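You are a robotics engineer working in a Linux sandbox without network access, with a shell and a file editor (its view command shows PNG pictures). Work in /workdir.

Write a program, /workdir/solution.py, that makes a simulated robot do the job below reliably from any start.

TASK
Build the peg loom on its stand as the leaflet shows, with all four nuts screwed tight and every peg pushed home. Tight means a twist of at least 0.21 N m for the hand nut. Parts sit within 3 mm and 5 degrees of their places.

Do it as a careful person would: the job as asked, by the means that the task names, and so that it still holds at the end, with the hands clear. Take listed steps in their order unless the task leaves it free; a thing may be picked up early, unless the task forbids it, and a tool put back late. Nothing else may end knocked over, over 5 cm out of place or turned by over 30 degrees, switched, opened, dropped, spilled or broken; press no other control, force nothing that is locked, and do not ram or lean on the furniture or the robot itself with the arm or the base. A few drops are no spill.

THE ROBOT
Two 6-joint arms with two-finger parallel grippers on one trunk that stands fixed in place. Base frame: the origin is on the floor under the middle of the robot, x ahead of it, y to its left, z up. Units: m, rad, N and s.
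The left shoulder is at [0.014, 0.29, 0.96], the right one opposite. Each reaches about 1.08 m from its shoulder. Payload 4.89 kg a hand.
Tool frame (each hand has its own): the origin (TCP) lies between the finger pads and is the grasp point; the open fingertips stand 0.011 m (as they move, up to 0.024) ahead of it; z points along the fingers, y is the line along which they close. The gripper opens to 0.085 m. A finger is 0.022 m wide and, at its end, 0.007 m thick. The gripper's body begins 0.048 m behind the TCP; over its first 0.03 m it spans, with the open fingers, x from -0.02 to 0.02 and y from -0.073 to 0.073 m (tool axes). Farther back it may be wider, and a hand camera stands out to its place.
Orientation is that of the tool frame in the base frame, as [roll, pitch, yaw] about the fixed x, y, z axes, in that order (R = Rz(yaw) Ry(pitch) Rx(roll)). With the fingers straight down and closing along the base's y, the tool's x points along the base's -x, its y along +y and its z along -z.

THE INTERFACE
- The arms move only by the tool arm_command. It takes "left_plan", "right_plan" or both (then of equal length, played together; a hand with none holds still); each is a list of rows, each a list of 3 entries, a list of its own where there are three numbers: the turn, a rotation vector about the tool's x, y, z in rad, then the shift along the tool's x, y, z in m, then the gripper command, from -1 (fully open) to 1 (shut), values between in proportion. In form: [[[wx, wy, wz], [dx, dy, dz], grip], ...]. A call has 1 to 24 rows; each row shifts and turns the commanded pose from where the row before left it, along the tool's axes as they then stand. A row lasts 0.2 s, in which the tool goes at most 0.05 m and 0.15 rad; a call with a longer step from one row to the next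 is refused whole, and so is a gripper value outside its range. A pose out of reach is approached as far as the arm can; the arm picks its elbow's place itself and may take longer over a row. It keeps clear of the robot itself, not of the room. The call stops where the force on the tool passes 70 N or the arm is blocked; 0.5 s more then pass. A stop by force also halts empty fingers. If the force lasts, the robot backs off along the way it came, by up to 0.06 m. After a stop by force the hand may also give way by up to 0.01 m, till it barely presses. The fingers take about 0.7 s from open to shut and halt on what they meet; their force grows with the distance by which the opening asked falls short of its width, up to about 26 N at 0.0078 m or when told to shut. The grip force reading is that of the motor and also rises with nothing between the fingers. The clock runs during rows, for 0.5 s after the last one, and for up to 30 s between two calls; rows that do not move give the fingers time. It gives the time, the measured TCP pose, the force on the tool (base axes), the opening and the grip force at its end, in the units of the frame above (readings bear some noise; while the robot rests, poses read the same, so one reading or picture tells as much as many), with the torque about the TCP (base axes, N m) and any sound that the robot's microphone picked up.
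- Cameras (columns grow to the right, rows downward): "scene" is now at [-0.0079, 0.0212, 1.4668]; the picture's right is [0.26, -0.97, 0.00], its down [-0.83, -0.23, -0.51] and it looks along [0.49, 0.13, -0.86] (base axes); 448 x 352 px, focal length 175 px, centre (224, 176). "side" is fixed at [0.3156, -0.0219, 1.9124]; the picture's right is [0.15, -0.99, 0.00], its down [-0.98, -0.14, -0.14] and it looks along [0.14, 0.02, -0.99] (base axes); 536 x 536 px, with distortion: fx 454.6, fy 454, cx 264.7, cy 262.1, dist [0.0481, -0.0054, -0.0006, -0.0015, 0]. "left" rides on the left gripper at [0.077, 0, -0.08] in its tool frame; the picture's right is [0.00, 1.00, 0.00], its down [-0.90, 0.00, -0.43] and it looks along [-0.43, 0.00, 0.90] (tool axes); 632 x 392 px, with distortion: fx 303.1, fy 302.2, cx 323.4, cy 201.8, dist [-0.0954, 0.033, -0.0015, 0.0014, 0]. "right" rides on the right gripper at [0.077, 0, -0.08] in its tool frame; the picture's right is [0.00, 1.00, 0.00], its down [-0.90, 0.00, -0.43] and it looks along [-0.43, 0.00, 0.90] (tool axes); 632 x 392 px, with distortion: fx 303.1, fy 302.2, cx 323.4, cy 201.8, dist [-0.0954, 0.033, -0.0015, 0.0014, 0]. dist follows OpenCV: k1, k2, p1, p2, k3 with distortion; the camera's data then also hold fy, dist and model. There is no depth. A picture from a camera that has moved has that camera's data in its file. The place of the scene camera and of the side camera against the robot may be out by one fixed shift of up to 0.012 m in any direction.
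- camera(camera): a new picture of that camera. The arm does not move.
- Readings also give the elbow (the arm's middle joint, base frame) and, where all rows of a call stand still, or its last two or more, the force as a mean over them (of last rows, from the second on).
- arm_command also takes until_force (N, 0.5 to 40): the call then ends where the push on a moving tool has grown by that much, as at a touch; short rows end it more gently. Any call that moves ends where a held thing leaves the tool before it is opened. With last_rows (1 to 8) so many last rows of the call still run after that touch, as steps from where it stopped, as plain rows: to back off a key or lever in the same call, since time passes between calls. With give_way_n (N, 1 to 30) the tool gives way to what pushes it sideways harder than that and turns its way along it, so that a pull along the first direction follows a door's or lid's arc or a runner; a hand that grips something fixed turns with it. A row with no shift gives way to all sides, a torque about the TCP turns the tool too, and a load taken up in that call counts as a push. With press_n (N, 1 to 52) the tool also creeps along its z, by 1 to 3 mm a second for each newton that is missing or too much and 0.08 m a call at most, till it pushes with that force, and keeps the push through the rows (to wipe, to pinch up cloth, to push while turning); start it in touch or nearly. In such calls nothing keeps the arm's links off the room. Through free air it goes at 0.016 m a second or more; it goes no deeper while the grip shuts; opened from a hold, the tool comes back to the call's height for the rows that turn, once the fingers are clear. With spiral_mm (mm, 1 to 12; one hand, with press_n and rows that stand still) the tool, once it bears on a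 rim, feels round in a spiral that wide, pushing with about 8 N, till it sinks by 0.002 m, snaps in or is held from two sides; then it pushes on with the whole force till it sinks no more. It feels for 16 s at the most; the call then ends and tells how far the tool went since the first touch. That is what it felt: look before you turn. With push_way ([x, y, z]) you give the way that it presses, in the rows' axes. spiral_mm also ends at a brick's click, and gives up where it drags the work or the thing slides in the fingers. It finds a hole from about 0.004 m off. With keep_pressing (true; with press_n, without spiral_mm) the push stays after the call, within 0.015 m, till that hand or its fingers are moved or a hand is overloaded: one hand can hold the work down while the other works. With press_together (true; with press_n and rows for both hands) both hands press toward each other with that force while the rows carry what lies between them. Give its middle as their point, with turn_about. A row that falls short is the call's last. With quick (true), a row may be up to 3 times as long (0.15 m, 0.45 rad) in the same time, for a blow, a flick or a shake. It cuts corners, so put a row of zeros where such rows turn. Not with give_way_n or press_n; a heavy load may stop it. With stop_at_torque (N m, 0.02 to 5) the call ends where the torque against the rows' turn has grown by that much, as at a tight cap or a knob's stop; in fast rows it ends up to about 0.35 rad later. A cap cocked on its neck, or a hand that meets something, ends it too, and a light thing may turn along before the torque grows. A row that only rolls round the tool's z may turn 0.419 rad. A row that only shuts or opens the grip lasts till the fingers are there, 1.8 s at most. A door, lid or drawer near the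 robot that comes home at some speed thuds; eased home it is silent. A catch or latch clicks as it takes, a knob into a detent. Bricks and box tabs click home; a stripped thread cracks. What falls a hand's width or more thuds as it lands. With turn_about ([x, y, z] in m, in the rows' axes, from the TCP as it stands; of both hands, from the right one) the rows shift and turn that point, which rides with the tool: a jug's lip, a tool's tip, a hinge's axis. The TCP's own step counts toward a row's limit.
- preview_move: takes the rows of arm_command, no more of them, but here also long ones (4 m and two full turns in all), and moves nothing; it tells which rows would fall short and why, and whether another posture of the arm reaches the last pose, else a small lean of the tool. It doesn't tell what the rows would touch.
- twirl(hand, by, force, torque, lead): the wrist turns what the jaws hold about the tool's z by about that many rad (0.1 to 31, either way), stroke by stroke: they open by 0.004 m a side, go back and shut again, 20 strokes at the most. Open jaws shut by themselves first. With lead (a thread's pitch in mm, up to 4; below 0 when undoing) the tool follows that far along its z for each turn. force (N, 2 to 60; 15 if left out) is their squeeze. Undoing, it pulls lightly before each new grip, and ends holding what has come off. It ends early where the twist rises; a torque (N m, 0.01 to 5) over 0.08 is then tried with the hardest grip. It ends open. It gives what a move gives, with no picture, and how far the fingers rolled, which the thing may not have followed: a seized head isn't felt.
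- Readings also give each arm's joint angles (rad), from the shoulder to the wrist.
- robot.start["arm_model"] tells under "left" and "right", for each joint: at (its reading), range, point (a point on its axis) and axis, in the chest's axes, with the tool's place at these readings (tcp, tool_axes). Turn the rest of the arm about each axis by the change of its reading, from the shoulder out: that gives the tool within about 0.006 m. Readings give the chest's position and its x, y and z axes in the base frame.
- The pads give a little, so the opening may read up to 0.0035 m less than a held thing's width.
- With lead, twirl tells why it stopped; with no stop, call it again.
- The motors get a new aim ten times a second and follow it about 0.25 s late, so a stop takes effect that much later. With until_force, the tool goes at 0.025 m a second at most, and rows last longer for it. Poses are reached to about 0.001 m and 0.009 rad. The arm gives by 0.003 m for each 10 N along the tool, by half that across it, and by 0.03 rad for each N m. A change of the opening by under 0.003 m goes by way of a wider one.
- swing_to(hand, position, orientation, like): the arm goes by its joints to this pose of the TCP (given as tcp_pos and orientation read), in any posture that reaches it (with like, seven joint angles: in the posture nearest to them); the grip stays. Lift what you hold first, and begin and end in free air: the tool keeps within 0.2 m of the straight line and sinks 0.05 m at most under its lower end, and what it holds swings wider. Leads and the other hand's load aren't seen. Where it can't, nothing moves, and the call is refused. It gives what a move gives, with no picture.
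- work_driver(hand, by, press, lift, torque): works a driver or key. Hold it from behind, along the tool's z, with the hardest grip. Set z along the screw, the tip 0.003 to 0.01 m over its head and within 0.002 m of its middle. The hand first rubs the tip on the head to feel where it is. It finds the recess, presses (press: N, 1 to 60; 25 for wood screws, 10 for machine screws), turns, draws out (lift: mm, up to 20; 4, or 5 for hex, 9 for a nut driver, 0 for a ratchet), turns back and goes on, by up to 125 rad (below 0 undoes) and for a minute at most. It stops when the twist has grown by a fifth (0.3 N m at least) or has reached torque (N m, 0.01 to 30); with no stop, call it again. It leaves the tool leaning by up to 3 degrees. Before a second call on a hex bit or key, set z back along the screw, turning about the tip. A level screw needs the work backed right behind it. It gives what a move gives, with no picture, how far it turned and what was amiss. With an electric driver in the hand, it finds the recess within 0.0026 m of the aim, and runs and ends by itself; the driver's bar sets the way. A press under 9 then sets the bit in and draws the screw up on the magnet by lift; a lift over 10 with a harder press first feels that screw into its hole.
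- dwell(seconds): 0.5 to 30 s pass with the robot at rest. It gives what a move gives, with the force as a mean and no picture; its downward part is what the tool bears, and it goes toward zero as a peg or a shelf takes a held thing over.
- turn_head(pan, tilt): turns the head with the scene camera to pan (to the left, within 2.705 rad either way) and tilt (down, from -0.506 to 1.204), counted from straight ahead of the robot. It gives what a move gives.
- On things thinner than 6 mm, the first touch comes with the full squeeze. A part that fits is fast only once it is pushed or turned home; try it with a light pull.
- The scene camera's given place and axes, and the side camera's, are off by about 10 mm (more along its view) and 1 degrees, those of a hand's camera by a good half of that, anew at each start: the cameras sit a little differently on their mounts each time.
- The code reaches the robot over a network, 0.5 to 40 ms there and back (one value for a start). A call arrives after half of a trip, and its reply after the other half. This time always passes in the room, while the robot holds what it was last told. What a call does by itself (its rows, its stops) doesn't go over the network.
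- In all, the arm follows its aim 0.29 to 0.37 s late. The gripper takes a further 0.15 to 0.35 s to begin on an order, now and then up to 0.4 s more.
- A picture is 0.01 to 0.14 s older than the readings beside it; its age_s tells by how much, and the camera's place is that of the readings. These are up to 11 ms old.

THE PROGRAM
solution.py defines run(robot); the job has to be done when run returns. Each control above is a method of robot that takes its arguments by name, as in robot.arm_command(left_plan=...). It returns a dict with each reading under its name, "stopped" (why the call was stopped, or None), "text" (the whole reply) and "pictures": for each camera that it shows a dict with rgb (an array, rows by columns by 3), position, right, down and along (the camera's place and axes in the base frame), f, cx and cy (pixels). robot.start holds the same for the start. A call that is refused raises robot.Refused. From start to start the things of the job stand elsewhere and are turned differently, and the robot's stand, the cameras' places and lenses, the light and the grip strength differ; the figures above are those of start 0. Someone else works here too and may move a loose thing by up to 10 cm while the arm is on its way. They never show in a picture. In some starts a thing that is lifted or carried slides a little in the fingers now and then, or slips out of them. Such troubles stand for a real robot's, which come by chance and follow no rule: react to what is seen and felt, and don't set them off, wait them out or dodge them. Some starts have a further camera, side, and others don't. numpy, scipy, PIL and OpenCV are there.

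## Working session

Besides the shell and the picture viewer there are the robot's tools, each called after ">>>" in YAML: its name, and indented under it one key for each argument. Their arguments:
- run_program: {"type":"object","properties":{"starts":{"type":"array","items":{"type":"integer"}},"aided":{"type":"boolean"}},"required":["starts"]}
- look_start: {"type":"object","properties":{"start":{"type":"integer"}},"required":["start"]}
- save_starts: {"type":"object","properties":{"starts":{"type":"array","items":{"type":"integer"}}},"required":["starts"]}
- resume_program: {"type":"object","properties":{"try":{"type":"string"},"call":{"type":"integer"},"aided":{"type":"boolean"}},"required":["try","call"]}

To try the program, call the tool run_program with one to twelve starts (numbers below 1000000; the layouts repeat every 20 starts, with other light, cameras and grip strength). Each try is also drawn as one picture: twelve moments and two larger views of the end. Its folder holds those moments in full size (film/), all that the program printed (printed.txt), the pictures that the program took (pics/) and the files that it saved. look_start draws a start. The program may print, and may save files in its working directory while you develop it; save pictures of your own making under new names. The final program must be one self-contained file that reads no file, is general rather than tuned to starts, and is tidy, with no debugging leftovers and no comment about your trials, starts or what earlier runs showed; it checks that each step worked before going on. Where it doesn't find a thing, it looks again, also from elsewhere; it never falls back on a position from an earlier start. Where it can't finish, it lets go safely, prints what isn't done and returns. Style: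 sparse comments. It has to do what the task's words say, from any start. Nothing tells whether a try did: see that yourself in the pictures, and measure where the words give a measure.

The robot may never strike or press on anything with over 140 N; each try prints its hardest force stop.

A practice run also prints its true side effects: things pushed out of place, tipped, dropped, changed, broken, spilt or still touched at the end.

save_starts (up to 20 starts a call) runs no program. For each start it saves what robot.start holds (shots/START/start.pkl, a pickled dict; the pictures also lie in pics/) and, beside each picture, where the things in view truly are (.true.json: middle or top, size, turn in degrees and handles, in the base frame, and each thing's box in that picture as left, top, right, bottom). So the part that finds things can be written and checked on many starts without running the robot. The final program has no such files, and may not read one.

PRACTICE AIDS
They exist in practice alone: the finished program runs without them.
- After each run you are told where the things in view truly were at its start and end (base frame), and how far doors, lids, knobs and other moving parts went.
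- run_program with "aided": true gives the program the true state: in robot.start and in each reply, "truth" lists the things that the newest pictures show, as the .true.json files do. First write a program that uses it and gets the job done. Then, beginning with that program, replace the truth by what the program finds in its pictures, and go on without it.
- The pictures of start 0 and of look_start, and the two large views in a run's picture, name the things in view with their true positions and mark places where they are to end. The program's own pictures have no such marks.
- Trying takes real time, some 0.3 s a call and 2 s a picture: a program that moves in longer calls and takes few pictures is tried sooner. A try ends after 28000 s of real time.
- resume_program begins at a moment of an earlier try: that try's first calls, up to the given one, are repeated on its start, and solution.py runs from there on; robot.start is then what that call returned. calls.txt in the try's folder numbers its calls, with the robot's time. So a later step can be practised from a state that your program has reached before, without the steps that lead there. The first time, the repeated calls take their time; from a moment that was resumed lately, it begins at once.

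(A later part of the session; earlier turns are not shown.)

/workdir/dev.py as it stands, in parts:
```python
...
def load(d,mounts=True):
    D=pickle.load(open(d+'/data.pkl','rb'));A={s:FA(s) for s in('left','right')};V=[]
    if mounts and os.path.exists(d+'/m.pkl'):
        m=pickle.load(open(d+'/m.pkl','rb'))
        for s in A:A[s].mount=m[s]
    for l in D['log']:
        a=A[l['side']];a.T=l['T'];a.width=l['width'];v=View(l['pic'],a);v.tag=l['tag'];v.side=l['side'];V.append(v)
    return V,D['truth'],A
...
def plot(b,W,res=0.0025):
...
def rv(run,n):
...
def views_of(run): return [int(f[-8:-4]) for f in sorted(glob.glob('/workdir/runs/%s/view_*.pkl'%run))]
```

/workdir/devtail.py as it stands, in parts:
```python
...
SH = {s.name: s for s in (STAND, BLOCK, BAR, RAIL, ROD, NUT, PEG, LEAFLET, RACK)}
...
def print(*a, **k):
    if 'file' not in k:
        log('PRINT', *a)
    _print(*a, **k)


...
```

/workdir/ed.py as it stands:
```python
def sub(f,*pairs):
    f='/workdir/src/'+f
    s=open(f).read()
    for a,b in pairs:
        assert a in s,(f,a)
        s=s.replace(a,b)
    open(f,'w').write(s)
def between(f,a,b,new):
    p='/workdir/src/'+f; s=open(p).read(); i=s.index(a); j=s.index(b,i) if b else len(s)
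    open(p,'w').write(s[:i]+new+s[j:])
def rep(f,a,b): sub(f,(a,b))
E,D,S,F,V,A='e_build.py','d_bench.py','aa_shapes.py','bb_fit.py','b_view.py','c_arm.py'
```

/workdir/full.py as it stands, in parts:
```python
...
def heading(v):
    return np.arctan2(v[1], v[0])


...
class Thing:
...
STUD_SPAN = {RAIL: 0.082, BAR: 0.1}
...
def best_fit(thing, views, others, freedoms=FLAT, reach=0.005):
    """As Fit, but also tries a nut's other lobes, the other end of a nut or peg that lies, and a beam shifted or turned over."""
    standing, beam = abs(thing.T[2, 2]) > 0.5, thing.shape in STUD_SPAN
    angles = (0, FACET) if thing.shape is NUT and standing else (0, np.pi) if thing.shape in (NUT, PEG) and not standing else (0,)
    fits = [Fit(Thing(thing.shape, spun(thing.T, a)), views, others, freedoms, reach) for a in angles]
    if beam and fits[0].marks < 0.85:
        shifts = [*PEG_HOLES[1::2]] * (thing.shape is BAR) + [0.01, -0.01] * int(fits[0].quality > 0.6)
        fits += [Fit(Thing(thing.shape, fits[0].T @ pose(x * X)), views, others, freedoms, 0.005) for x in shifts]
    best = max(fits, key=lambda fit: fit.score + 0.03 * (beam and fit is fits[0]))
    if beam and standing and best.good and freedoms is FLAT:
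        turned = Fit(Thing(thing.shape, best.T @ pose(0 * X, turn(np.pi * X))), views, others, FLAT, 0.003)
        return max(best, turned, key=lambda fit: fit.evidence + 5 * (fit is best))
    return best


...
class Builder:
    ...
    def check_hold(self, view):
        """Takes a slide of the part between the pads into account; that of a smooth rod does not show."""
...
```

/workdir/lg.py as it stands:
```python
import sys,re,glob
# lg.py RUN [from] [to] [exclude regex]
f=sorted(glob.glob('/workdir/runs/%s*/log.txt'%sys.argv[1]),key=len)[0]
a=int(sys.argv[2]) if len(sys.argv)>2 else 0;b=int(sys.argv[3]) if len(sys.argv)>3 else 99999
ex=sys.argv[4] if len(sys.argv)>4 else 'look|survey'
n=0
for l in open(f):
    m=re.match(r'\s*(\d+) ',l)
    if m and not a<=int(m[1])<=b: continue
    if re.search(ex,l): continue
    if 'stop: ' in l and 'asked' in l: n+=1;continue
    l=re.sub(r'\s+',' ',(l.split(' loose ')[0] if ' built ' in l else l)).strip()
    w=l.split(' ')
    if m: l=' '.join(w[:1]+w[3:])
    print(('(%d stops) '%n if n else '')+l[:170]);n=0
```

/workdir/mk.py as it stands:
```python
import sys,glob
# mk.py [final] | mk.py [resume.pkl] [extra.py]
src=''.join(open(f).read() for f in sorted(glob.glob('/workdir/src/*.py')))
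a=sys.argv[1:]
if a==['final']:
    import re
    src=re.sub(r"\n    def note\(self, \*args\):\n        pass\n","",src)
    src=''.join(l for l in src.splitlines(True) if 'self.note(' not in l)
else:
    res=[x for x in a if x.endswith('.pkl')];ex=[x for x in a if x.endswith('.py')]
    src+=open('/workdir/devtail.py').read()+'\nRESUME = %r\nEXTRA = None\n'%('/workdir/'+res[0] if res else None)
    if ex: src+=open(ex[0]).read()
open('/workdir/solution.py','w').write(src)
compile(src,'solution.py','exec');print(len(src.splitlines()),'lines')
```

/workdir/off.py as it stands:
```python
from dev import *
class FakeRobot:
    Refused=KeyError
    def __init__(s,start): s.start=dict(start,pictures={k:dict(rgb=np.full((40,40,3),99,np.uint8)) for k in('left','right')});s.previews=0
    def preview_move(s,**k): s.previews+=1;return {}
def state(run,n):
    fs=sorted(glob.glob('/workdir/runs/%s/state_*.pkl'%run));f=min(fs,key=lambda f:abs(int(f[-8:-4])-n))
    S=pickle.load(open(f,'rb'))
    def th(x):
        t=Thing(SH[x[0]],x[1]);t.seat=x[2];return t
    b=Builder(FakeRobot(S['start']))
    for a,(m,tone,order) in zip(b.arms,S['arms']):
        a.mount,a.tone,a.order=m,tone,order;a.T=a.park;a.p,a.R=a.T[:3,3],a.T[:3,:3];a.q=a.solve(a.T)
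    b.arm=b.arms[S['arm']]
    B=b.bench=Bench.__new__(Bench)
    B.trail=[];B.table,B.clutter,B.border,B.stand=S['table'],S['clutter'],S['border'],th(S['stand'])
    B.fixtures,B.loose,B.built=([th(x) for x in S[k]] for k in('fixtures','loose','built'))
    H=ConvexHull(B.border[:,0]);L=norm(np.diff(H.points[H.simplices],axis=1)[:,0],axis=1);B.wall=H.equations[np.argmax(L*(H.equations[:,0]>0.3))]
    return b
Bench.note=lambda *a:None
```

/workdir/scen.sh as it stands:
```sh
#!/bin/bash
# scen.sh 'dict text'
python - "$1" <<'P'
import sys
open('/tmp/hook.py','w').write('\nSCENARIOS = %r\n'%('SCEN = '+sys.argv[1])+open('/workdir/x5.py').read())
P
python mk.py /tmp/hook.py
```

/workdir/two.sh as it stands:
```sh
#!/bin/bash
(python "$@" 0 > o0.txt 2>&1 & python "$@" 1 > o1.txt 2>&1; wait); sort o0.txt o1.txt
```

View /workdir/v/a.png

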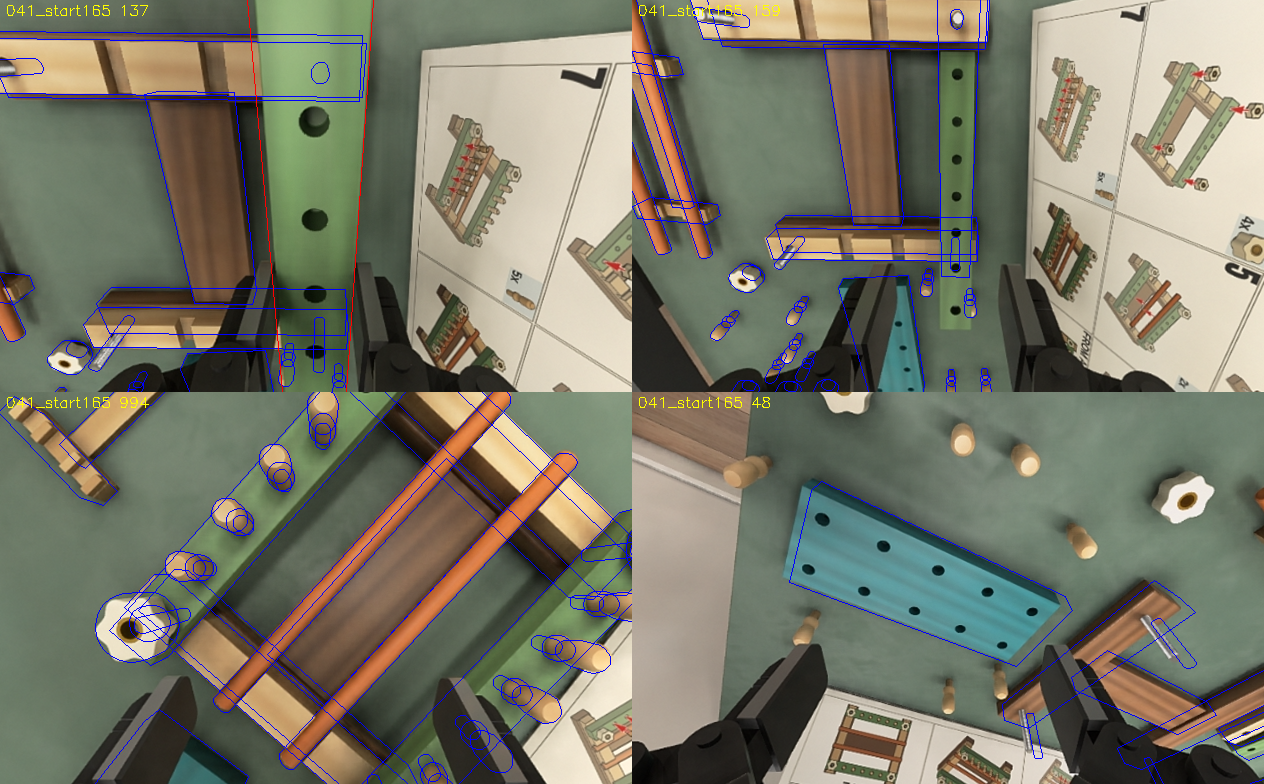

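```bash
cd /workdir && python - <<'EOF'
from ed import *
rep(F,"standing, beam = abs(thing.T[2, 2]) > 0.5, thing.shape in STUD_SPAN\n","standing, beam = abs(thing.T[2, 2]) > 0.5, thing.shape in STUD_SPAN and reach > 0.003\n")
rep(F,"and a beam shifted or turned over.","and a loose beam shifted or turned over.")
EOF
cat > t35.py <<'E'
from off import *
half=int(sys.argv[1]) if len(sys.argv)>1 else 0
rows=[]
for d in sorted(glob.glob('runs/03[6-9]_start*')+glob.glob('runs/04*_start*'))[half::2]:
    run=d[5:]
    if not glob.glob(d+'/state_*'): continue
    b=state(run,0);out=[]
    b.note=lambda l,f,x:out.append('%s q%.2f m%.2f %s'%(b.arm.load.shape.name[0],f.quality,f.marks,(1000*np.array(x)).round(1)[[0,2,3]]))
    for n in views_of(run):
        if n>260: break
        D=pickle.load(open(d+'/view_%04d.pkl'%n,'rb'))
        if D['load'] and D['load'][0] in('rail','bar'):
            v,things,ld=rv(run,n);arm=b.arm;arm.T=D['T'];arm.R=arm.T[:3,:3];arm.load=Thing(SH[D['load'][0]],D['load'][1]);b.check_hold(v)
    print(run,' | '.join(out))
E
./two.sh t35.py 2>&1 | cut -c1-260
```

```text
036_start15 r q0.84 m0.94 [ 0.2 -0.8 -0.1] | r q0.77 m0.90 [ 0.  -0.5 -4.2] | b q0.73 m0.98 [-0.  -0.4 -6.9] | b q0.55 m0.85 [ 0.8 -1.2  2.7]
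036_start21 r q0.76 m0.98 [ -0.1  -0.7 -12.5] | r q0.68 m0.92 [-0.2 -0.3 -9.5] | b q0.68 m0.96 [ 1.1 -0.9 -1.5] | b q0.57 m0.83 [ -0.5  -0.1 -21.7] | b q0.76 m0.91 [ 1.1 -1.2  3.1] | b q0.34 m0.55 [  -1.1    1.8 -138.2]
036_start22 r q0.76 m0.83 [-0.2  0.3 -4.1] | r q0.67 m0.85 [ -0.5   4.8 -13.7] | b q0.45 m0.92 [-0.8  0.6 -8. ] | b q0.46 m0.94 [ -0.9   1.1 -11.8]
036_start24 r q0.39 m0.96 [ 0.1 -1.3  2. ] | r q0.62 m0.97 [ 0.2 -0.9  3.8] | r q0.68 m0.81 [ 0.2 -0.9 -2.3] | b q0.30 m0.97 [ 0.2 -0.9  0.2] | b q0.42 m0.98 [ 0.7 -1.  -0.5]
036_start3 r q0.47 m0.69 [-0.5 -0.4 -0.9] | r q0.31 m0.71 [-0.3  3.9 -5. ] | r q0.85 m0.73 [ -0.5   4.2 -11.1]
036_start33 r q0.69 m0.87 [-0.3 -1.2 -0.8]
036_start46 r q0.54 m0.71 [-0.1 -0.3 -1.9] | r q0.62 m0.81 [ 0.  -0.7  1.8] | b q0.68 m0.98 [-0.1 -0.2 -5.2] | b q0.58 m0.97 [-0.  -0.5 -4.9]
036_start49 r q0.72 m0.94 [-0.3  0.  -0.8] | r q0.47 m0.84 [-0.7  0.4 -1.6] | b q0.85 m0.94 [ -0.7   0.2 -13.6] | b q0.78 m0.98 [-1.2  0.6 -9.1]
037_start60 r q0.55 m0.86 [-0.5 -0.2 -2.7] | r q0.78 m0.95 [-0.4 -0.5 -2.4] | r q0.75 m0.88 [-0.  -0.3  0. ] | r q0.76 m0.98 [  0.2  -0.5 -34.2] | b q0.60 m0.84 [ 0.6 -0.8  7.2] | b q0.82 m0.97 [ -0.1   0.1 -75.3] | b q0.36 m0.85 [ 0.7  0.  -0.3] | b q0.59 m0.
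037_start61 r q0.77 m0.97 [ 0.3 -1.5  2.9] | r q0.69 m0.94 [ -0.1  -2.3 113.4] | r q0.41 m0.85 [-0.2 -0.4 -5. ] | r q0.65 m0.91 [ 0.5 -1.1 -2.1] | r q0.53 m0.89 [-0.1 -1.2  2.5] | r q0.65 m0.88 [-0.4 -0.7 -6.4] | r q0.68 m0.89 [ 0.4 -0.5 -2.3]
037_start64 r q0.86 m0.98 [ 0.  -1.   2.2] | r q0.62 m0.76 [0.3 2.2 1.7] | b q0.19 m0.68 [ 1.2 -2.  17.7] | b q0.19 m0.85 [ 0.4 -1.   0.5]
037_start65 r q0.31 m0.72 [-0.  -0.6 -4.9] | r q0.47 m0.86 [0.1 2.7 2.9] | r q0.79 m0.79 [-0.3  3.6 -1.4] | b q0.60 m0.96 [ 0.4 -1.   1.3] | b q0.38 m0.83 [ 0.1 -0.2 -7.9]
037_start69 r q0.59 m0.67 [-0.6 -0.4 -5.8] | r q0.59 m0.62 [-0.3 -0.3 -1.2] | b q0.38 m0.75 [ 1.  -2.  15.2] | b q0.45 m0.95 [ 0.3 -1.   0.4]
037_start71 r q0.21 m0.79 [ 0.   2.8 -6.2] | r q0.40 m0.76 [-0.2  3.3 -3.1] | r q0.26 m0.83 [ 0.4  2.2 -2.7] | r q0.30 m0.82 [-0.1  2.5 -8.8] | r q0.14 m0.72 [ 0.3 -0.9 -1. ] | r q0.39 m0.85 [ 1.4 -2.6 20.2]
037_start73 
037_start74 r q0.77 m0.97 [ 0.2 -0.3 -4.7] | r q0.77 m0.91 [ 0.  -0.9  0.4] | b q0.76 m0.98 [ 0.3 -1.   1.2] | b q0.54 m0.95 [ 0.2 -1.4  4. ]
037_start78 r q0.68 m0.94 [ 0.  -1.  -1.6] | r q0.48 m0.85 [ 0.7 -0.8  2.3] | b q0.84 m0.98 [0.5 0.5 0.1] | b q0.79 m0.98 [ 0.4 -0.7 -1.8]
038_start62 r q0.80 m0.93 [ 0.6 -1.1 -4.1] | r q0.78 m0.92 [ 0.4 -1.4  0.8] | b q0.57 m0.97 [-0.4 -1.2 -5.1] | b q0.56 m0.97 [ 0.1 -0.7 -7.4]
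038_start63 r q0.57 m0.88 [ 0.3 -0.4  1.5] | r q0.58 m0.83 [-0.1 -0.  -2.4] | b q0.41 m0.93 [ 0.9 -1.   4.2] | b q0.24 m0.77 [ 1.  -0.9 10. ]
038_start66 r q0.58 m0.67 [-0.2 -0.3 -5.8] | r q0.56 m0.70 [-0.4  0.2 -8.1] | b q0.70 m0.98 [ 0.3 -0.2 -2.8] | b q0.76 m0.97 [ 0.1 -0.8  0.4]
038_start67 r q0.92 m0.97 [  0.   -1.3 -21.6] | r q0.74 m0.88 [-0.2 -0.6 -2.8] | b q0.86 m0.94 [ 0.1 -0.5 -8.5] | b q0.82 m0.85 [ -0.7   0.3 -16.5]
038_start68 r q0.85 m0.98 [ 0.1 -1.2  0. ] | r q0.78 m0.95 [ 0.2 -1.7  4.2] | b q0.57 m0.90 [ 0.2 -1.5 -2.4] | b q0.62 m0.98 [-0.1 -1.3 -4.9]
038_start70 r q0.80 m0.98 [ 0.2 -0.6  3. ] | r q0.78 m0.91 [ 0.1 -0.  -8.4] | b q0.88 m0.87 [ -0.6   0.2 -11.5] | b q0.82 m0.96 [ 0.  -0.2 -3.5]
038_start71 r q0.19 m0.78 [-0.  -1.3 -4.3] | r q0.28 m0.83 [ 0.2 -1.5 -1.7] | b q0.57 m0.80 [-0.4 -0.9 -8.9] | b q0.47 m0.67 [ -1.2   0.8 -32.4]
038_start72 r q0.60 m0.89 [-0.1 -0.2 -2.1] | r q0.60 m0.86 [-0.4 -0.1 -0. ] | b q0.87 m0.98 [-0.1 -0.2 -8.4] | b q0.77 m0.91 [ -0.7   0.1 -16.1]
038_start75 r q0.80 m0.94 [ 0.  -1.1 -1.2] | r q0.57 m0.88 [ 0.5 -1.5  2.3] | b q0.80 m0.98 [ 0.  -0.9 -4.1] | b q0.71 m0.98 [ 0.2 -1.4  0.7]
040_start90 r q0.78 m0.85 [-0.9  0.2 -2.2] | r q0.65 m0.94 [ 0.4 -0.2  1.4] | b q0.65 m0.96 [ 0.1 -0.6 -4.9] | b q0.80 m0.98 [ 0.2 -0.5 -1. ]
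040_start91 r q0.45 m0.84 [ 0.1 -0.4  2.2] | r q0.59 m0.87 [-0.3 -0.8  3. ] | b q0.69 m0.98 [ 0.1 -0.8 -0.4] | b q0.75 m0.97 [-0.5  0.  -6.8]
040_start92 r q0.65 m0.87 [-0.2  0.2 14. ] | r q0.64 m0.82 [ 0.2  0.  13.6] | b q0.47 m0.97 [ 0.2 -0.5 -2.8] | b q0.47 m0.90 [ -0.9   1.1 -15.8]
040_start93 r q0.84 m0.98 [ 0.4 -0.4 -2.3] | r q0.51 m0.85 [ 0.7 -1.2  1.9] | b q0.53 m0.61 [ 2.  -2.7 31.4] | b q0.36 m0.77 [ 1.4 -1.9 15.8] | b q0.37 m0.71 [ 1.7 -2.4 19.8]
040_start94 r q0.72 m0.90 [ 0.5 -0.8 -1.7] | r q0.35 m0.86 [-0.1 -0.5 -1.8] | b q0.78 m0.93 [-0.  -0.1 -2.9] | b q0.44 m0.89 [ 1.1 -0.4 -3.9]
040_start95 r q0.63 m0.90 [-0.3 -0.4 -0. ] | r q0.43 m0.86 [-0.2 -0.4 -1.7] | r q0.55 m0.84 [  0.6  -2.  -80. ] | b q0.52 m0.88 [ 0.5 -0.9 10.6] | b q0.80 m0.92 [-0.3 -0.4 -2.4]
040_start96 r q0.50 m0.97 [ 0.8 -2.   9.8] | r q0.67 m0.89 [ 0.  -1.1  0.7] | b q0.56 m0.78 [ 1.1 -1.7 11. ] | b q0.31 m0.64 [ 1.4 -2.  22.5]
040_start97 r q0.62 m0.75 [-0.   0.1 -0.8] | r q0.71 m0.77 [-0.4  0.2 -1.5] | b q0.70 m0.98 [-0.4  0.2 -4.4] | b q0.78 m0.98 [-0.5  0.6 -0.5] | b q0.58 m0.90 [ 0.  -0.5  0.9]
040_start99 r q0.79 m0.92 [-0.8 -0.2 -5.8] | r q0.62 m0.96 [ 0.3 -0.8  2.6] | b q0.60 m0.97 [ 0.8 -1.1  3.6] | b q0.43 m0.91 [ 1.  -1.1  6.5]
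041_start160 r q0.61 m0.88 [-0.1 -0.1 -7.8] | r q0.68 m0.92 [ 0.1 -0.9 -5.1] | b q0.54 m0.97 [ 0.6 -1.4  6.2] | b q0.69 m0.98 [ 0.7 -0.8 -2.4]
041_start161 r q0.85 m0.97 [-0.2 -0.8 -3.4] | r q0.75 m0.88 [-0.2 -1.  -4.1] | b q0.84 m0.98 [-0.5 -1.1 -4.8] | b q0.81 m0.98 [-0.6 -1.  -7.5]
041_start162 r q0.79 m0.92 [-0.  -1.2  2.8] | r q0.67 m0.78 [-0.4 -0.8 -1.1] | b q0.59 m0.98 [ 0.4 -0.7 -4. ] | b q0.68 m0.95 [-0.1 -0.5 -5.9]
041_start163 r q0.64 m0.86 [-0.5  0.7 -5.3] | r q0.66 m0.89 [ 0.3  0.2 -0.3] | b q0.84 m0.96 [-0.6 -0.  -7. ] | b q0.84 m0.91 [ -0.9   0.8 -10.6]
041_start164 r q0.54 m0.98 [ 0.6 -1.1  1.9]
041_start165 r q0.30 m0.78 [ 0.3 -0.7 -3.7] | r q0.12 m0.71 [ 0.4 -0.7 -3.9] | b q0.40 m0.73 [ -1.3   5.2 -34.7] | b q0.47 m0.77 [ -1.1   1.  -22.7] | b q0.69 m0.87 [ -0.    0.2 -11.6]
041_start166 r q0.68 m0.88 [ 0.4 -0.5 -7.3] | r q0.66 m0.83 [-0.1 -0.5 -4.5] | b q0.80 m0.98 [ 0.1 -1.1 -3.7] | b q0.57 m0.98 [ 0.6 -1.1  2.2]
041_start167 r q0.78 m0.85 [-0.3  0.2 19.2] | r q0.62 m0.90 [ 0.1 -0.2  0.6] | b q0.76 m0.98 [ 0.1 -0.3 -3.8] | b q0.83 m0.98 [ 0.1 -0.9 -5.3]
041_start168 r q0.50 m0.97 [ 0.6 -1.1  2.7] | r q0.51 m0.76 [ 0.1 -1.1 -7.4] | b q0.76 m0.98 [ 0.  -1.2 -4. ] | b q0.43 m0.94 [ 0.  -1.8  0. ]
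041_start169 r q0.76 m0.94 [  0.   -1.1 -12. ] | r q0.72 m0.98 [ 0.3 -1.5 -4. ] | b q0.72 m0.98 [ 0.6 -1.5  0.2] | b q0.83 m0.97 [ 0.2 -1.3 -0.5]
```

```bash
cd /workdir && sed -n 1,75p x5.py
```

```text
START = int(re.search(r'start(\d+)', os.getcwd())[1])
R_, B_, N_, D_, P_ = STEPS[:2], STEPS[2:4], STEPS[4:8], STEPS[8:10], STEPS[10:]
exec(SCENARIOS)
SC = SCEN.get(START, dict(steps=STEPS[:], limit=5400))
STEPS[:] = SC['steps']
LIMIT = SC.get('limit', 3000)
_prepare, _aim, _follow = Builder.prepare, Builder.aim, Arm.follow
DROP = []


def prepare(self):
    _prepare(self)
    if SC.get('lying'):
        other = copy.copy(PEG)
        for t in self.bench.loose:
            if t.shape is PEG and t.upright:
                t.shape = other
                KIT[PEG] -= 1
    self.place = self.bench.stand.p
    for shape in SC.get('flip', ()):
        part = [t for t in self.bench.loose if t.shape is shape and t.upright][0]
        part.T = part.T @ pose(0 * X, turn(np.pi * X))
        _fit = best_fit
        globals()['best_fit'] = lambda thing, *a: flipped(_fit, thing, *a)
        try:
            way = self.plan(part, [])
            if not way:
                self.relay(part, [])
                way = self.plan(part, [])
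            log('FLIP', shape.name, bool(way))
            _search = self.search
            self.search = lambda s: None
            self.overturn(part, way)
        except Exception:
            log(traceback.format_exc())
            self.free_hand()
        globals()['best_fit'] = _fit
        vars(self).pop('search', None)
        self.search(shape)


def flipped(f, thing, *a):
    F = pose(0 * X, turn(np.pi * X))
    fit = f(Thing(thing.shape, thing.T @ F), *a)
    fit.T = fit.T @ F
    return fit


def aim(self, seat):
    arm, shape = self.arm, self.arm.load.shape
    todo = SC.get('drops', {}).get(shape)
    f = todo.pop(0) if todo else None
    if isinstance(f, tuple):
        p = apply(self.bench.stand.T, [f[0], f[1], f[2] if len(f) > 2 else 0.1])
        goal = next(self.ranked(arm, self.places(self.alike(shape, pose(p, self.bench.stand.T[:3, :3] @ seat[:3, :3] @ turn((f[3] if len(f) > 3 else 0) * Z) @ turn((f[4] if len(f) > 4 else 0) * X))), arm.hold), arm.width + 0.012, arm.load, 0.02))
        self.travel(goal)
        log('DROPPED', shape.name, arm.p * 1000)
        part, arm.load = arm.load, None
        arm.grip(arm.width + 0.015)
        arm.step(backed(arm.T, 0.05))
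        arm.grip(0)
        arm.load = part
        raise Trouble('injected')
    if f is not None:
        DROP.append(f)
    goal = _aim(self, seat)
    todo = SC.get('skew', {}).get(shape)
    f = todo.pop(0) if todo else None
    if f:
        pivot = apply(goal @ arm.hold, f[0] * STUD_SPAN[shape] * X)
        goal = pose(pivot, turn(f[1] * Z)) @ pose(-pivot) @ goal
        log('SKEW', f, 'axis', (goal @ arm.hold)[:3, 0])
    return goal
```

```bash
cd /workdir && ./scen.sh '{124: dict(steps=R_+B_, flip=[RAIL,BAR], limit=3600), 125: dict(steps=R_+B_, flip=[BAR,RAIL], limit=3600), 137: dict(steps=R_+B_, flip=[RAIL,BAR], limit=3600), 144: dict(steps=R_+B_+N_[:2]+D_+P_[:2], drops={ROD:[(0.0,0.0,0.11,0.7),None,(0.01,0.02,0.1,0.15)]}, limit=4200)}'
```

```text
2259 lines
```

>>> run_program:
  starts: [124,125,137,144,121,122,123,130,131,138]
  aided: true

```text
start 124: the program ran to its end; ended at 677 s after 326 calls; force stops 0; side effects: none; picture: runs/042_start124/film.png
truly, at the start (base frame, m): loom stand middle [0.525, 0.14, 0.773], turned -4.0 degrees; notched rail middle [0.44, 0.282, 0.749], turned 0.0 degrees; peg bar middle [0.479, 0.33, 0.749], turned -3.0 degrees; lease rod middle [0.318, 0.132, 0.758], turned -92.0 degrees; warp peg middle [0.258, -0.261, 0.76], turned 132.0 degrees; warp peg middle [0.424, -0.14, 0.76], turned 72.0 degrees; warp peg middle [0.61, -0.075, 0.76], turned 19.0 degrees; warp peg middle [0.459, -0.022, 0.76], turned -72.0 degrees; warp peg middle [0.431, -0.259, 0.76], turned 118.0 degrees; notched rail middle [0.509, 0.514, 0.749], turned 6.0 degrees; peg bar middle [0.437, 0.414, 0.749], turned 11.0 degrees; lease rod middle [0.362, 0.131, 0.758], turned -92.0 degrees; warp peg middle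 [0.508, -0.01, 0.76], turned 177.0 degrees; warp peg middle [0.393, -0.027, 0.76], turned -89.0 degrees; warp peg middle [0.336, -0.112, 0.76], turned -130.0 degrees; warp peg middle [0.602, -0.014, 0.76], turned 108.0 degrees
truly, at the end (base frame, m): loom stand middle [0.525, 0.14, 0.773], turned -4.0 degrees; notched rail middle [0.426, 0.147, 0.769], turned -94.0 degrees; peg bar middle [0.531, 0.222, 0.787], turned -4.0 degrees; lease rod middle [0.318, 0.132, 0.758], turned -92.0 degrees; warp peg middle [0.258, -0.261, 0.76], turned 132.0 degrees; warp peg middle [0.424, -0.14, 0.76], turned 72.0 degrees; warp peg middle [0.61, -0.075, 0.76], turned 19.0 degrees; warp peg middle [0.459, -0.022, 0.76], turned -72.0 degrees; warp peg middle [0.431, -0.259, 0.76], turned 118.0 degrees; notched rail middle [0.625, 0.132, 0.769], turned -94.0 degrees; peg bar middle [0.52, 0.058, 0.787], turned -5.0 degrees; lease rod middle [0.362, 0.131, 0.758], turned -92.0 degrees; warp peg middle [0.508, -0.01, 0.76], turned 177.0 degrees; warp peg middle [0.393, -0.027, 0.76], turned -89.0 degrees; warp peg middle [0.336, -0.112, 0.76], turned -130.0 degrees; warp peg middle [0.602, -0.014, 0.76], turned 108.0 degrees
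not done: 4 x nut not tight

start 125: the program ran to its end; ended at 725 s after 350 calls; force stops 0; side effects: bow leaflet was pushed out of place; picture: runs/042_start125/film.png
truly, at the start (base frame, m): loom stand middle [0.484, 0.218, 0.773], turned -94.0 degrees; notched rail middle [0.39, 0.382, 0.749], turned 0.0 degrees; peg bar middle [0.394, 0.439, 0.749], turned -7.0 degrees; lease rod middle [0.261, 0.233, 0.758], turned -99.0 degrees; warp peg middle [0.268, 0.003, 0.76], turned 81.0 degrees; warp peg middle [0.306, -0.08, 0.76], turned -73.0 degrees; warp peg middle [0.348, -0.08, 0.76], turned -148.0 degrees; warp peg middle [0.591, -0.126, 0.76], turned 24.0 degrees; warp peg middle [0.366, 0.024, 0.76], turned 44.0 degrees; notched rail middle [0.336, 0.516, 0.749], turned 7.0 degrees; peg bar middle [0.495, 0.601, 0.749], turned -9.0 degrees; lease rod middle [0.304, 0.226, 0.758], turned -99.0 degrees; warp peg middle [0.573, 0.027, 0.76], turned -56.0 degrees; warp peg middle [0.424, -0.186, 0.76], turned -21.0 degrees; warp peg middle [0.34, -0.042, 0.76], turned -148.0 degrees; warp peg middle [0.542, -0.127, 0.76], turned -58.0 degrees
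truly, at the end (base frame, m): loom stand middle [0.485, 0.217, 0.773], turned -94.0 degrees; notched rail middle [0.478, 0.117, 0.769], turned 176.0 degrees; peg bar middle [0.566, 0.211, 0.787], turned -94.0 degrees; lease rod middle [0.261, 0.233, 0.758], turned -99.0 degrees; warp peg middle [0.268, 0.003, 0.76], turned 81.0 degrees; warp peg middle [0.306, -0.08, 0.76], turned -73.0 degrees; warp peg middle [0.348, -0.08, 0.76], turned -148.0 degrees; warp peg middle [0.591, -0.126, 0.76], turned 24.0 degrees; warp peg middle [0.366, 0.024, 0.76], turned 44.0 degrees; notched rail middle [0.491, 0.317, 0.769], turned -4.0 degrees; peg bar middle [0.402, 0.222, 0.787], turned -94.0 degrees; lease rod middle [0.304, 0.226, 0.758], turned -99.0 degrees; warp peg middle [0.573, 0.027, 0.76], turned -56.0 degrees; warp peg middle [0.424, -0.186, 0.76], turned -21.0 degrees; warp peg middle [0.34, -0.042, 0.76], turned -148.0 degrees; warp peg middle [0.542, -0.127, 0.76], turned -58.0 degrees
not done: 4 x nut not tight

start 137: the program ran to its end; ended at 558 s after 263 calls; force stops 0; side effects: none; picture: runs/042_start137/film.png
truly, at the start (base frame, m): loom stand middle [0.702, 0.087, 0.773], turned -133.0 degrees; notched rail middle [0.77, 0.265, 0.749], turned -58.0 degrees; peg bar middle [0.797, 0.341, 0.749], turned -45.0 degrees; lease rod middle [0.559, 0.219, 0.758], turned -135.0 degrees; warp peg middle [0.676, -0.263, 0.76], turned 99.0 degrees; warp peg middle [0.429, -0.009, 0.76], turned 57.0 degrees; warp peg middle [0.635, -0.11, 0.76], turned -130.0 degrees; warp peg middle [0.628, -0.148, 0.76], turned 103.0 degrees; warp peg middle [0.408, 0.02, 0.76], turned -165.0 degrees; notched rail middle [0.897,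 0.329, 0.749], turned -45.0 degrees; peg bar middle [0.99, 0.332, 0.749], turned -58.0 degrees; lease rod middle [0.59, 0.188, 0.758], turned -135.0 degrees; warp peg middle [0.476, 0.084, 0.76], turned 36.0 degrees; warp peg middle [0.644, -0.297, 0.76], turned -168.0 degrees; warp peg middle [0.722, -0.094, 0.76], turned -17.0 degrees; warp peg middle [0.451, 0.043, 0.76], turned -172.0 degrees
truly, at the end (base frame, m): loom stand middle [0.702, 0.087, 0.773], turned -133.0 degrees; notched rail middle [0.634, 0.014, 0.769], turned -43.0 degrees; peg bar middle [0.762, 0.031, 0.787], turned -133.0 degrees; lease rod middle [0.559, 0.219, 0.758], turned -135.0 degrees; warp peg middle [0.676, -0.263, 0.76], turned 99.0 degrees; warp peg middle [0.429, -0.009, 0.76], turned 57.0 degrees; warp peg middle [0.635, -0.11, 0.76], turned -130.0 degrees; warp peg middle [0.628, -0.148, 0.76], turned 103.0 degrees; warp peg middle [0.408, 0.02, 0.76], turned -165.0 degrees; notched rail middle [0.77, 0.16, 0.769], turned -43.0 degrees; peg bar middle [0.642, 0.144, 0.787], turned -133.0 degrees; lease rod middle [0.59, 0.188, 0.758], turned -135.0 degrees; warp peg middle [0.476, 0.084, 0.76], turned 36.0 degrees; warp peg middle [0.644, -0.297, 0.76], turned -168.0 degrees; warp peg middle [0.722, -0.094, 0.76], turned -17.0 degrees; warp peg middle [0.451, 0.043, 0.76], turned -172.0 degrees
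not done: 4 x nut not tight

start 144: the program ran to its end; ended at 1196 s after 569 calls; force stops 0; side effects: none; picture: runs/042_start144/film.png
truly, at the start (base frame, m): loom stand middle [0.525, 0.14, 0.773], turned -4.0 degrees; notched rail middle [0.44, 0.282, 0.749], turned 0.0 degrees; peg bar middle [0.479, 0.33, 0.749], turned -3.0 degrees; lease rod middle [0.318, 0.132, 0.758], turned -92.0 degrees; warp peg middle [0.258, -0.261, 0.76], turned 132.0 degrees; warp peg middle [0.424, -0.14, 0.76], turned 72.0 degrees; warp peg middle [0.61, -0.075, 0.76], turned 19.0 degrees; warp peg middle [0.459, -0.022, 0.76], turned -72.0 degrees; warp peg middle [0.431, -0.259, 0.76], turned 118.0 degrees; notched rail middle [0.509, 0.514, 0.749], turned 6.0 degrees; peg bar middle [0.437, 0.414, 0.749], turned 11.0 degrees; lease rod middle [0.362, 0.131, 0.758], turned -92.0 degrees; warp peg middle [0.508, -0.01, 0.76], turned 177.0 degrees; warp peg middle [0.393, -0.027, 0.76], turned -89.0 degrees; warp peg middle [0.336, -0.112, 0.76], turned -130.0 degrees; warp peg middle [0.602, -0.014, 0.76], turned 108.0 degrees
truly, at the end (base frame, m): loom stand middle [0.523, 0.14, 0.773], turned -6.0 degrees; notched rail middle [0.424, 0.15, 0.769], turned -96.0 degrees; peg bar middle [0.531, 0.222, 0.787], turned -6.0 degrees; lease rod middle [0.52, 0.114, 0.775], turned -6.0 degrees; warp peg middle [0.258, -0.261, 0.76], turned 132.0 degrees; warp peg middle [0.424, -0.14, 0.76], turned 72.0 degrees; warp peg middle [0.61, -0.075, 0.76], turned 19.0 degrees; warp peg middle [0.459, -0.022, 0.76], turned -72.0 degrees; warp peg middle [0.431, -0.259, 0.76], turned 118.0 degrees; notched rail middle [0.623, 0.129, 0.769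], turned -96.0 degrees; peg bar middle [0.514, 0.059, 0.787], turned -6.0 degrees; lease rod middle [0.525, 0.166, 0.775], turned 174.0 degrees; warp peg middle [0.561, 0.218, 0.802], turned -165.0 degrees; warp peg middle [0.393, -0.027, 0.76], turned -89.0 degrees; warp peg middle [0.336, -0.112, 0.76], turned -130.0 degrees; warp peg middle [0.592, 0.215, 0.802], turned 134.0 degrees
trying again: injected
trying again: injected
not done: 2 x nut not tight

start 121: the program ran to its end; ended at 1752 s after 919 calls; force stops 0; side effects: none; picture: runs/042_start121/film.png
truly, at the start (base frame, m): loom stand middle [0.522, 0.174, 0.773], turned -92.0 degrees; notched rail middle [0.465, 0.337, 0.749], turned 1.0 degrees; peg bar middle [0.668, 0.423, 0.749], turned -166.0 degrees; lease rod middle [0.323, 0.178, 0.758], turned -86.0 degrees; warp peg middle [0.488, -0.17, 0.76], turned -115.0 degrees; warp peg middle [0.5, 0.028, 0.76], turned 51.0 degrees; warp peg middle [0.354, -0.064, 0.76], turned 116.0 degrees; warp peg middle [0.673, -0.156, 0.76], turned 173.0 degrees; warp peg middle [0.637, -0.035, 0.76], turned -173.0 degrees; notched rail middle [0.512, 0.557, 0.749], turned 180.0 degrees; peg bar middle [0.607, 0.499, 0.749], turned -1.0 degrees; lease rod middle [0.367, 0.181, 0.758], turned -86.0 degrees; warp peg middle [0.67, 0.01, 0.76], turned 157.0 degrees; warp peg middle [0.371, -0.104, 0.76], turned -116.0 degrees; warp peg middle [0.628, -0.099, 0.76], turned -111.0 degrees; warp peg middle [0.733, -0.22, 0.76], turned 146.0 degrees
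truly, at the end (base frame, m): loom stand middle [0.517, 0.179, 0.773], turned -93.0 degrees; notched rail middle [0.523, 0.28, 0.769], turned -3.0 degrees; peg bar middle [0.599, 0.175, 0.787], turned 87.0 degrees; lease rod middle [0.491, 0.182, 0.775], turned -93.0 degrees; warp peg middle [0.435, 0.185, 0.802], turned -96.0 degrees; warp peg middle [0.597, 0.144, 0.802], turned 61.0 degrees; warp peg middle [0.431, 0.123, 0.802], turned 164.0 degrees; warp peg middle [0.437, 0.216, 0.802], turned -158.0 degrees; warp peg middle [0.599, 0.175, 0.802], turned -157.0 degrees; notched rail middle [0.511, 0.08, 0.769], turned 177.0 degrees; peg bar middle [0.435, 0.185, 0.787], turned -93.0 degrees; lease rod middle [0.543, 0.178, 0.775], turned -93.0 degrees; warp peg middle [0.596, 0.113, 0.802], turned 162.0 degrees; warp peg middle [0.433, 0.154, 0.802], turned -100.0 degrees; warp peg middle [0.601, 0.206, 0.802], turned -69.0 degrees; warp peg middle [0.438, 0.247, 0.802], turned 140.0 degrees
the loom is built

start 122: the program ran to its end; ended at 1656 s after 893 calls; force stops 0; side effects: none; picture: runs/042_start122/film.png
truly, at the start (base frame, m): loom stand middle [0.479, 0.205, 0.773], turned -178.0 degrees; notched rail middle [0.431, 0.357, 0.749], turned -176.0 degrees; peg bar middle [0.402, 0.408, 0.749], turned 0.0 degrees; lease rod middle [0.244, 0.15, 0.758], turned -107.0 degrees; warp peg middle [0.595, -0.186, 0.76], turned 149.0 degrees; warp peg middle [0.339, -0.136, 0.76], turned -21.0 degrees; warp peg middle [0.293, -0.137, 0.76], turned 166.0 degrees; warp peg middle [0.365, -0.079, 0.76], turned 9.0 degrees; warp peg middle [0.549, -0.027, 0.76], turned -148.0 degrees; notched rail middle [0.337, 0.472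, 0.749], turned 0.0 degrees; peg bar middle [0.4, 0.536, 0.749], turned -9.0 degrees; lease rod middle [0.286, 0.138, 0.758], turned -107.0 degrees; warp peg middle [0.319, -0.085, 0.76], turned -137.0 degrees; warp peg middle [0.354, -0.225, 0.76], turned -111.0 degrees; warp peg middle [0.383, -0.143, 0.76], turned 135.0 degrees; warp peg middle [0.241, -0.085, 0.76], turned -58.0 degrees
truly, at the end (base frame, m): loom stand middle [0.477, 0.202, 0.773], turned -179.0 degrees; notched rail middle [0.376, 0.201, 0.769], turned 91.0 degrees; peg bar middle [0.476, 0.284, 0.787], turned 1.0 degrees; lease rod middle [0.476, 0.176, 0.775], turned 1.0 degrees; warp peg middle [0.446, 0.12, 0.802], turned 170.0 degrees; warp peg middle [0.508, 0.121, 0.802], turned 6.0 degrees; warp peg middle [0.477, 0.12, 0.802], turned -155.0 degrees; warp peg middle [0.506, 0.284, 0.802], turned 52.0 degrees; warp peg middle [0.538, 0.285, 0.802], turned -113.0 degrees; notched rail middle [0.577, 0.204, 0.769], turned -89.0 degrees; peg bar middle [0.477, 0.12, 0.787], turned 1.0 degrees; lease rod middle [0.476, 0.228, 0.775], turned -179.0 degrees; warp peg middle [0.475, 0.284, 0.802], turned -97.0 degrees; warp peg middle [0.415, 0.12, 0.802], turned -79.0 degrees; warp peg middle [0.539, 0.121, 0.802], turned 170.0 degrees; warp peg middle [0.413, 0.283, 0.802], turned -1.0 degrees
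trying again: the rail has slipped out
the loom is built

start 123: the program ran to its end; ended at 1476 s after 802 calls; force stops 0; side effects: none; picture: runs/042_start123/film.png
truly, at the start (base frame, m): loom stand middle [0.477, 0.118, 0.773], turned -81.0 degrees; notched rail middle [0.39, 0.282, 0.749], turned 0.0 degrees; peg bar middle [0.408, 0.344, 0.749], turned 1.0 degrees; lease rod middle [0.22, 0.127, 0.758], turned -96.0 degrees; warp peg middle [0.537, -0.149, 0.76], turned 32.0 degrees; warp peg middle [0.581, -0.263, 0.76], turned -72.0 degrees; warp peg middle [0.381, -0.095, 0.76], turned -25.0 degrees; warp peg middle [0.341, -0.26, 0.76], turned -102.0 degrees; warp peg middle [0.387, -0.146, 0.76], turned 122.0 degrees; notched rail middle [0.367, 0.395, 0.749], turned 3.0 degrees; peg bar middle [0.401, 0.493, 0.749], turned 22.0 degrees; lease rod middle [0.264, 0.123, 0.758], turned -96.0 degrees; warp peg middle [0.58, -0.074, 0.76], turned 61.0 degrees; warp peg middle [0.24, -0.047, 0.76], turned 155.0 degrees; warp peg middle [0.345, -0.23, 0.76], turned 91.0 degrees; warp peg middle [0.358, -0.191, 0.76], turned 70.0 degrees
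truly, at the end (base frame, m): loom stand middle [0.472, 0.124, 0.773], turned -83.0 degrees; notched rail middle [0.46, 0.223, 0.769], turned 7.0 degrees; peg bar middle [0.553, 0.135, 0.787], turned -83.0 degrees; lease rod middle [0.447, 0.121, 0.775], turned -83.0 degrees; warp peg middle [0.557, 0.104, 0.802], turned 49.0 degrees; warp peg middle [0.383, 0.176, 0.802], turned -88.0 degrees; warp peg middle [0.553, 0.135, 0.802], turned 9.0 degrees; warp peg middle [0.387, 0.146, 0.802], turned -65.0 degrees; warp peg middle [0.546, 0.196, 0.802], turned 150.0 degrees; notched rail middle [0.485, 0.026, 0.769], turned 7.0 degrees; peg bar middle [0.391, 0.115, 0.787], turned -82.0 degrees; lease rod middle [0.498, 0.128, 0.775], turned -83.0 degrees; warp peg middle [0.561, 0.074, 0.802], turned 76.0 degrees; warp peg middle [0.399, 0.053, 0.802], turned -179.0 degrees; warp peg middle [0.391, 0.115, 0.802], turned 123.0 degrees; warp peg middle [0.395, 0.084, 0.802], turned 94.0 degrees
the loom is built

start 130: the program ran to its end; ended at 1560 s after 851 calls; force stops 0; side effects: none; picture: runs/042_start130/film.png
truly, at the start (base frame, m): loom stand middle [0.47, 0.134, 0.773], turned -90.0 degrees; notched rail middle [0.44, 0.282, 0.749], turned 0.0 degrees; peg bar middle [0.385, 0.343, 0.749], turned 6.0 degrees; lease rod middle [0.286, 0.127, 0.758], turned -87.0 degrees; warp peg middle [0.396, -0.168, 0.76], turned -48.0 degrees; warp peg middle [0.414, -0.021, 0.76], turned 157.0 degrees; warp peg middle [0.286, -0.102, 0.76], turned 56.0 degrees; warp peg middle [0.678, -0.042, 0.76], turned 157.0 degrees; warp peg middle [0.421, -0.074, 0.76], turned 16.0 degrees; notched rail middle [0.396, 0.428, 0.749], turned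 0.0 degrees; peg bar middle [0.462, 0.507, 0.749], turned -16.0 degrees; lease rod middle [0.33, 0.129, 0.758], turned -87.0 degrees; warp peg middle [0.509, -0.019, 0.76], turned 54.0 degrees; warp peg middle [0.362, -0.211, 0.76], turned 137.0 degrees; warp peg middle [0.377, -0.043, 0.76], turned -96.0 degrees; warp peg middle [0.564, -0.02, 0.76], turned -178.0 degrees
truly, at the end (base frame, m): loom stand middle [0.472, 0.133, 0.773], turned -91.0 degrees; notched rail middle [0.473, 0.233, 0.769], turned -1.0 degrees; peg bar middle [0.554, 0.132, 0.787], turned -91.0 degrees; lease rod middle [0.446, 0.134, 0.775], turned -91.0 degrees; warp peg middle [0.391, 0.167, 0.802], turned -19.0 degrees; warp peg middle [0.554, 0.132, 0.802], turned -179.0 degrees; warp peg middle [0.39, 0.136, 0.802], turned 84.0 degrees; warp peg middle [0.554, 0.163, 0.802], turned 175.0 degrees; warp peg middle [0.389, 0.105, 0.802], turned 27.0 degrees; notched rail middle [0.47, 0.034, 0.769], turned -1.0 degrees; peg bar middle [0.39, 0.136, 0.787], turned -92.0 degrees; lease rod middle [0.498, 0.131, 0.775], turned -91.0 degrees; warp peg middle [0.553, 0.101, 0.802], turned 74.0 degrees; warp peg middle [0.391, 0.198, 0.802], turned 163.0 degrees; warp peg middle [0.554, 0.194, 0.802], turned -94.0 degrees; warp peg middle [0.552, 0.07, 0.802], turned -169.0 degrees
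the loom is built

start 131: the program ran to its end; ended at 1647 s after 842 calls; force stops 0; side effects: none; picture: runs/042_start131/film.png
truly, at the start (base frame, m): loom stand middle [0.565, 0.244, 0.773], turned -88.0 degrees; notched rail middle [0.471, 0.434, 0.749], turned 2.0 degrees; peg bar middle [0.458, 0.485, 0.749], turned 0.0 degrees; lease rod middle [0.323, 0.255, 0.758], turned -91.0 degrees; warp peg middle [0.496, -0.112, 0.76], turned -161.0 degrees; warp peg middle [0.335, 0.103, 0.76], turned -94.0 degrees; warp peg middle [0.641, 0.057, 0.76], turned 173.0 degrees; warp peg middle [0.496, 0.089, 0.76], turned -8.0 degrees; warp peg middle [0.484, 0.058, 0.76], turned -176.0 degrees; notched rail middle [0.543, 0.544, 0.749], turned 1.0 degrees; peg bar middle [0.562, 0.639, 0.749], turned -22.0 degrees; lease rod middle [0.367, 0.254, 0.758], turned -91.0 degrees; warp peg middle [0.672, -0.119, 0.76], turned -12.0 degrees; warp peg middle [0.48, -0.068, 0.76], turned -108.0 degrees; warp peg middle [0.371, 0.066, 0.76], turned 71.0 degrees; warp peg middle [0.716, 0.002, 0.76], turned 168.0 degrees
truly, at the end (base frame, m): loom stand middle [0.569, 0.244, 0.773], turned -89.0 degrees; notched rail middle [0.566, 0.345, 0.769], turned 2.0 degrees; peg bar middle [0.651, 0.247, 0.787], turned -89.0 degrees; lease rod middle [0.543, 0.245, 0.775], turned -89.0 degrees; warp peg middle [0.486, 0.274, 0.802], turned -122.0 degrees; warp peg middle [0.488, 0.212, 0.802], turned -85.0 degrees; warp peg middle [0.651, 0.216, 0.802], turned -172.0 degrees; warp peg middle [0.651, 0.247, 0.802], turned 12.0 degrees; warp peg middle [0.65, 0.277, 0.802], turned -151.0 degrees; notched rail middle [0.571, 0.145, 0.769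], turned 2.0 degrees; peg bar middle [0.487, 0.243, 0.787], turned -89.0 degrees; lease rod middle [0.595, 0.245, 0.775], turned -89.0 degrees; warp peg middle [0.485, 0.305, 0.802], turned -20.0 degrees; warp peg middle [0.487, 0.243, 0.802], turned -73.0 degrees; warp peg middle [0.488, 0.181, 0.802], turned 93.0 degrees; warp peg middle [0.649, 0.308, 0.802], turned -164.0 degrees
trying again: the nut was not caught squarely
the loom is built

start 138: the program ran to its end; ended at 1704 s after 904 calls; force stops 0; side effects: none; picture: runs/042_start138/film.png
truly, at the start (base frame, m): loom stand middle [0.483, 0.223, 0.773], turned -87.0 degrees; notched rail middle [0.44, 0.382, 0.749], turned 0.0 degrees; peg bar middle [0.425, 0.432, 0.749], turned -179.0 degrees; lease rod middle [0.272, 0.217, 0.758], turned -94.0 degrees; warp peg middle [0.364, -0.063, 0.76], turned 56.0 degrees; warp peg middle [0.263, -0.055, 0.76], turned 152.0 degrees; warp peg middle [0.513, -0.175, 0.76], turned -122.0 degrees; warp peg middle [0.617, 0.086, 0.76], turned 20.0 degrees; warp peg middle [0.552, -0.035, 0.746], turned 102.0 degrees; notched rail middle [0.456, 0.518, 0.749], turned 3.0 degrees; peg bar middle [0.528, 0.601, 0.749], turned -9.0 degrees; lease rod middle [0.316, 0.214, 0.758], turned -94.0 degrees; warp peg middle [0.329, -0.114, 0.76], turned 94.0 degrees; warp peg middle [0.397, -0.063, 0.76], turned 92.0 degrees; warp peg middle [0.696, 0.056, 0.76], turned 121.0 degrees; warp peg middle [0.391, -0.126, 0.76], turned 77.0 degrees
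truly, at the end (base frame, m): loom stand middle [0.484, 0.223, 0.773], turned -89.0 degrees; notched rail middle [0.481, 0.324, 0.769], turned 1.0 degrees; peg bar middle [0.566, 0.226, 0.787], turned 91.0 degrees; lease rod middle [0.457, 0.224, 0.775], turned -89.0 degrees; warp peg middle [0.565, 0.288, 0.802], turned 107.0 degrees; warp peg middle [0.403, 0.16, 0.802], turned -150.0 degrees; warp peg middle [0.401, 0.253, 0.802], turned -140.0 degrees; warp peg middle [0.567, 0.164, 0.802], turned 23.0 degrees; warp peg middle [0.4, 0.284, 0.802], turned 74.0 degrees; notched rail middle [0.486, 0.124, 0.769], turned 1.0 degrees; peg bar middle [0.402, 0.222, 0.787], turned -89.0 degrees; lease rod middle [0.509, 0.224, 0.775], turned -89.0 degrees; warp peg middle [0.403, 0.191, 0.802], turned 130.0 degrees; warp peg middle [0.565, 0.257, 0.802], turned 125.0 degrees; warp peg middle [0.567, 0.195, 0.802], turned 135.0 degrees; warp peg middle [0.402, 0.222, 0.802], turned 99.0 degrees
trying again: the nut has slipped out
the loom is built
```

```bash
cd /workdir && python lg.py 042_start125 0 260 'look|survey|update|loom w0.[4-9]|above|guide|hold|insert|harder|astray\?|seat |stroke|snug|lift|first turn|asked|seated|width' | cut -c1-150; cat > t36.py <<'E'
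from off import *
run='042_start125'
b=state(run,0);B=b.bench
for t in B.fixtures: print(t.shape.name,t.p,heading(t.T[:3,0]))
V=[rv(run,n)[0] for n in views_of(run)[:20]]
cv2.imwrite('v/a.png',cv2.resize(plot(B,V),None,fx=2,fy=2))
E
python t36.py
```

```text
3 overview
57 relay
59 take left bar at [494.96 600.28 749.04] slack 0.014
67 set_down
75 FLIP bar True
75 overturn
75 take left bar at [558.74 618.05 749.41] slack 0.014
87 set_down
95 unfold
98 search
110 relay
114 take left rail at [389.54 381.95 749.04] slack 0.014
122 set_down
130 FLIP rail True
130 overturn
130 take left rail at [710.07 517.99 749.09] slack 0.014
140 set_down
145 unfold
148 search
160 install rail [ 0. 100.] built 0
161 take left rail at [336.22 516.15 749.04] slack 0.014
185 install rail [ 0. -100.] built 1
185 relay
187 take left rail at [712.04 522.28 749.04] slack 0.014
198 set_down
203 install rail [ 0. -100.] built 1
205 overturn
205 take left rail at [709.27 518.5 749.48] slack 0.014
215 set_down
220 unfold
223 search
235 install rail [ 0. -100.] built 1
235 take left rail at [710.02 520.86 749.04] slack 0.014
258 install bar [82. 0.] built 2
259 take left bar at [393.96 438.71 749.04] slack 0.014
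block [ 0.4596 -0.0517  0.74  ] 1.5715837326542481
leaflet [0.8757 0.6179 0.74  ] 0.0
leaflet [0.6437 0.1099 0.74  ] 0.03755868544600939
rack [0.2841 0.2421 0.74  ] 1.4098856742898094
```

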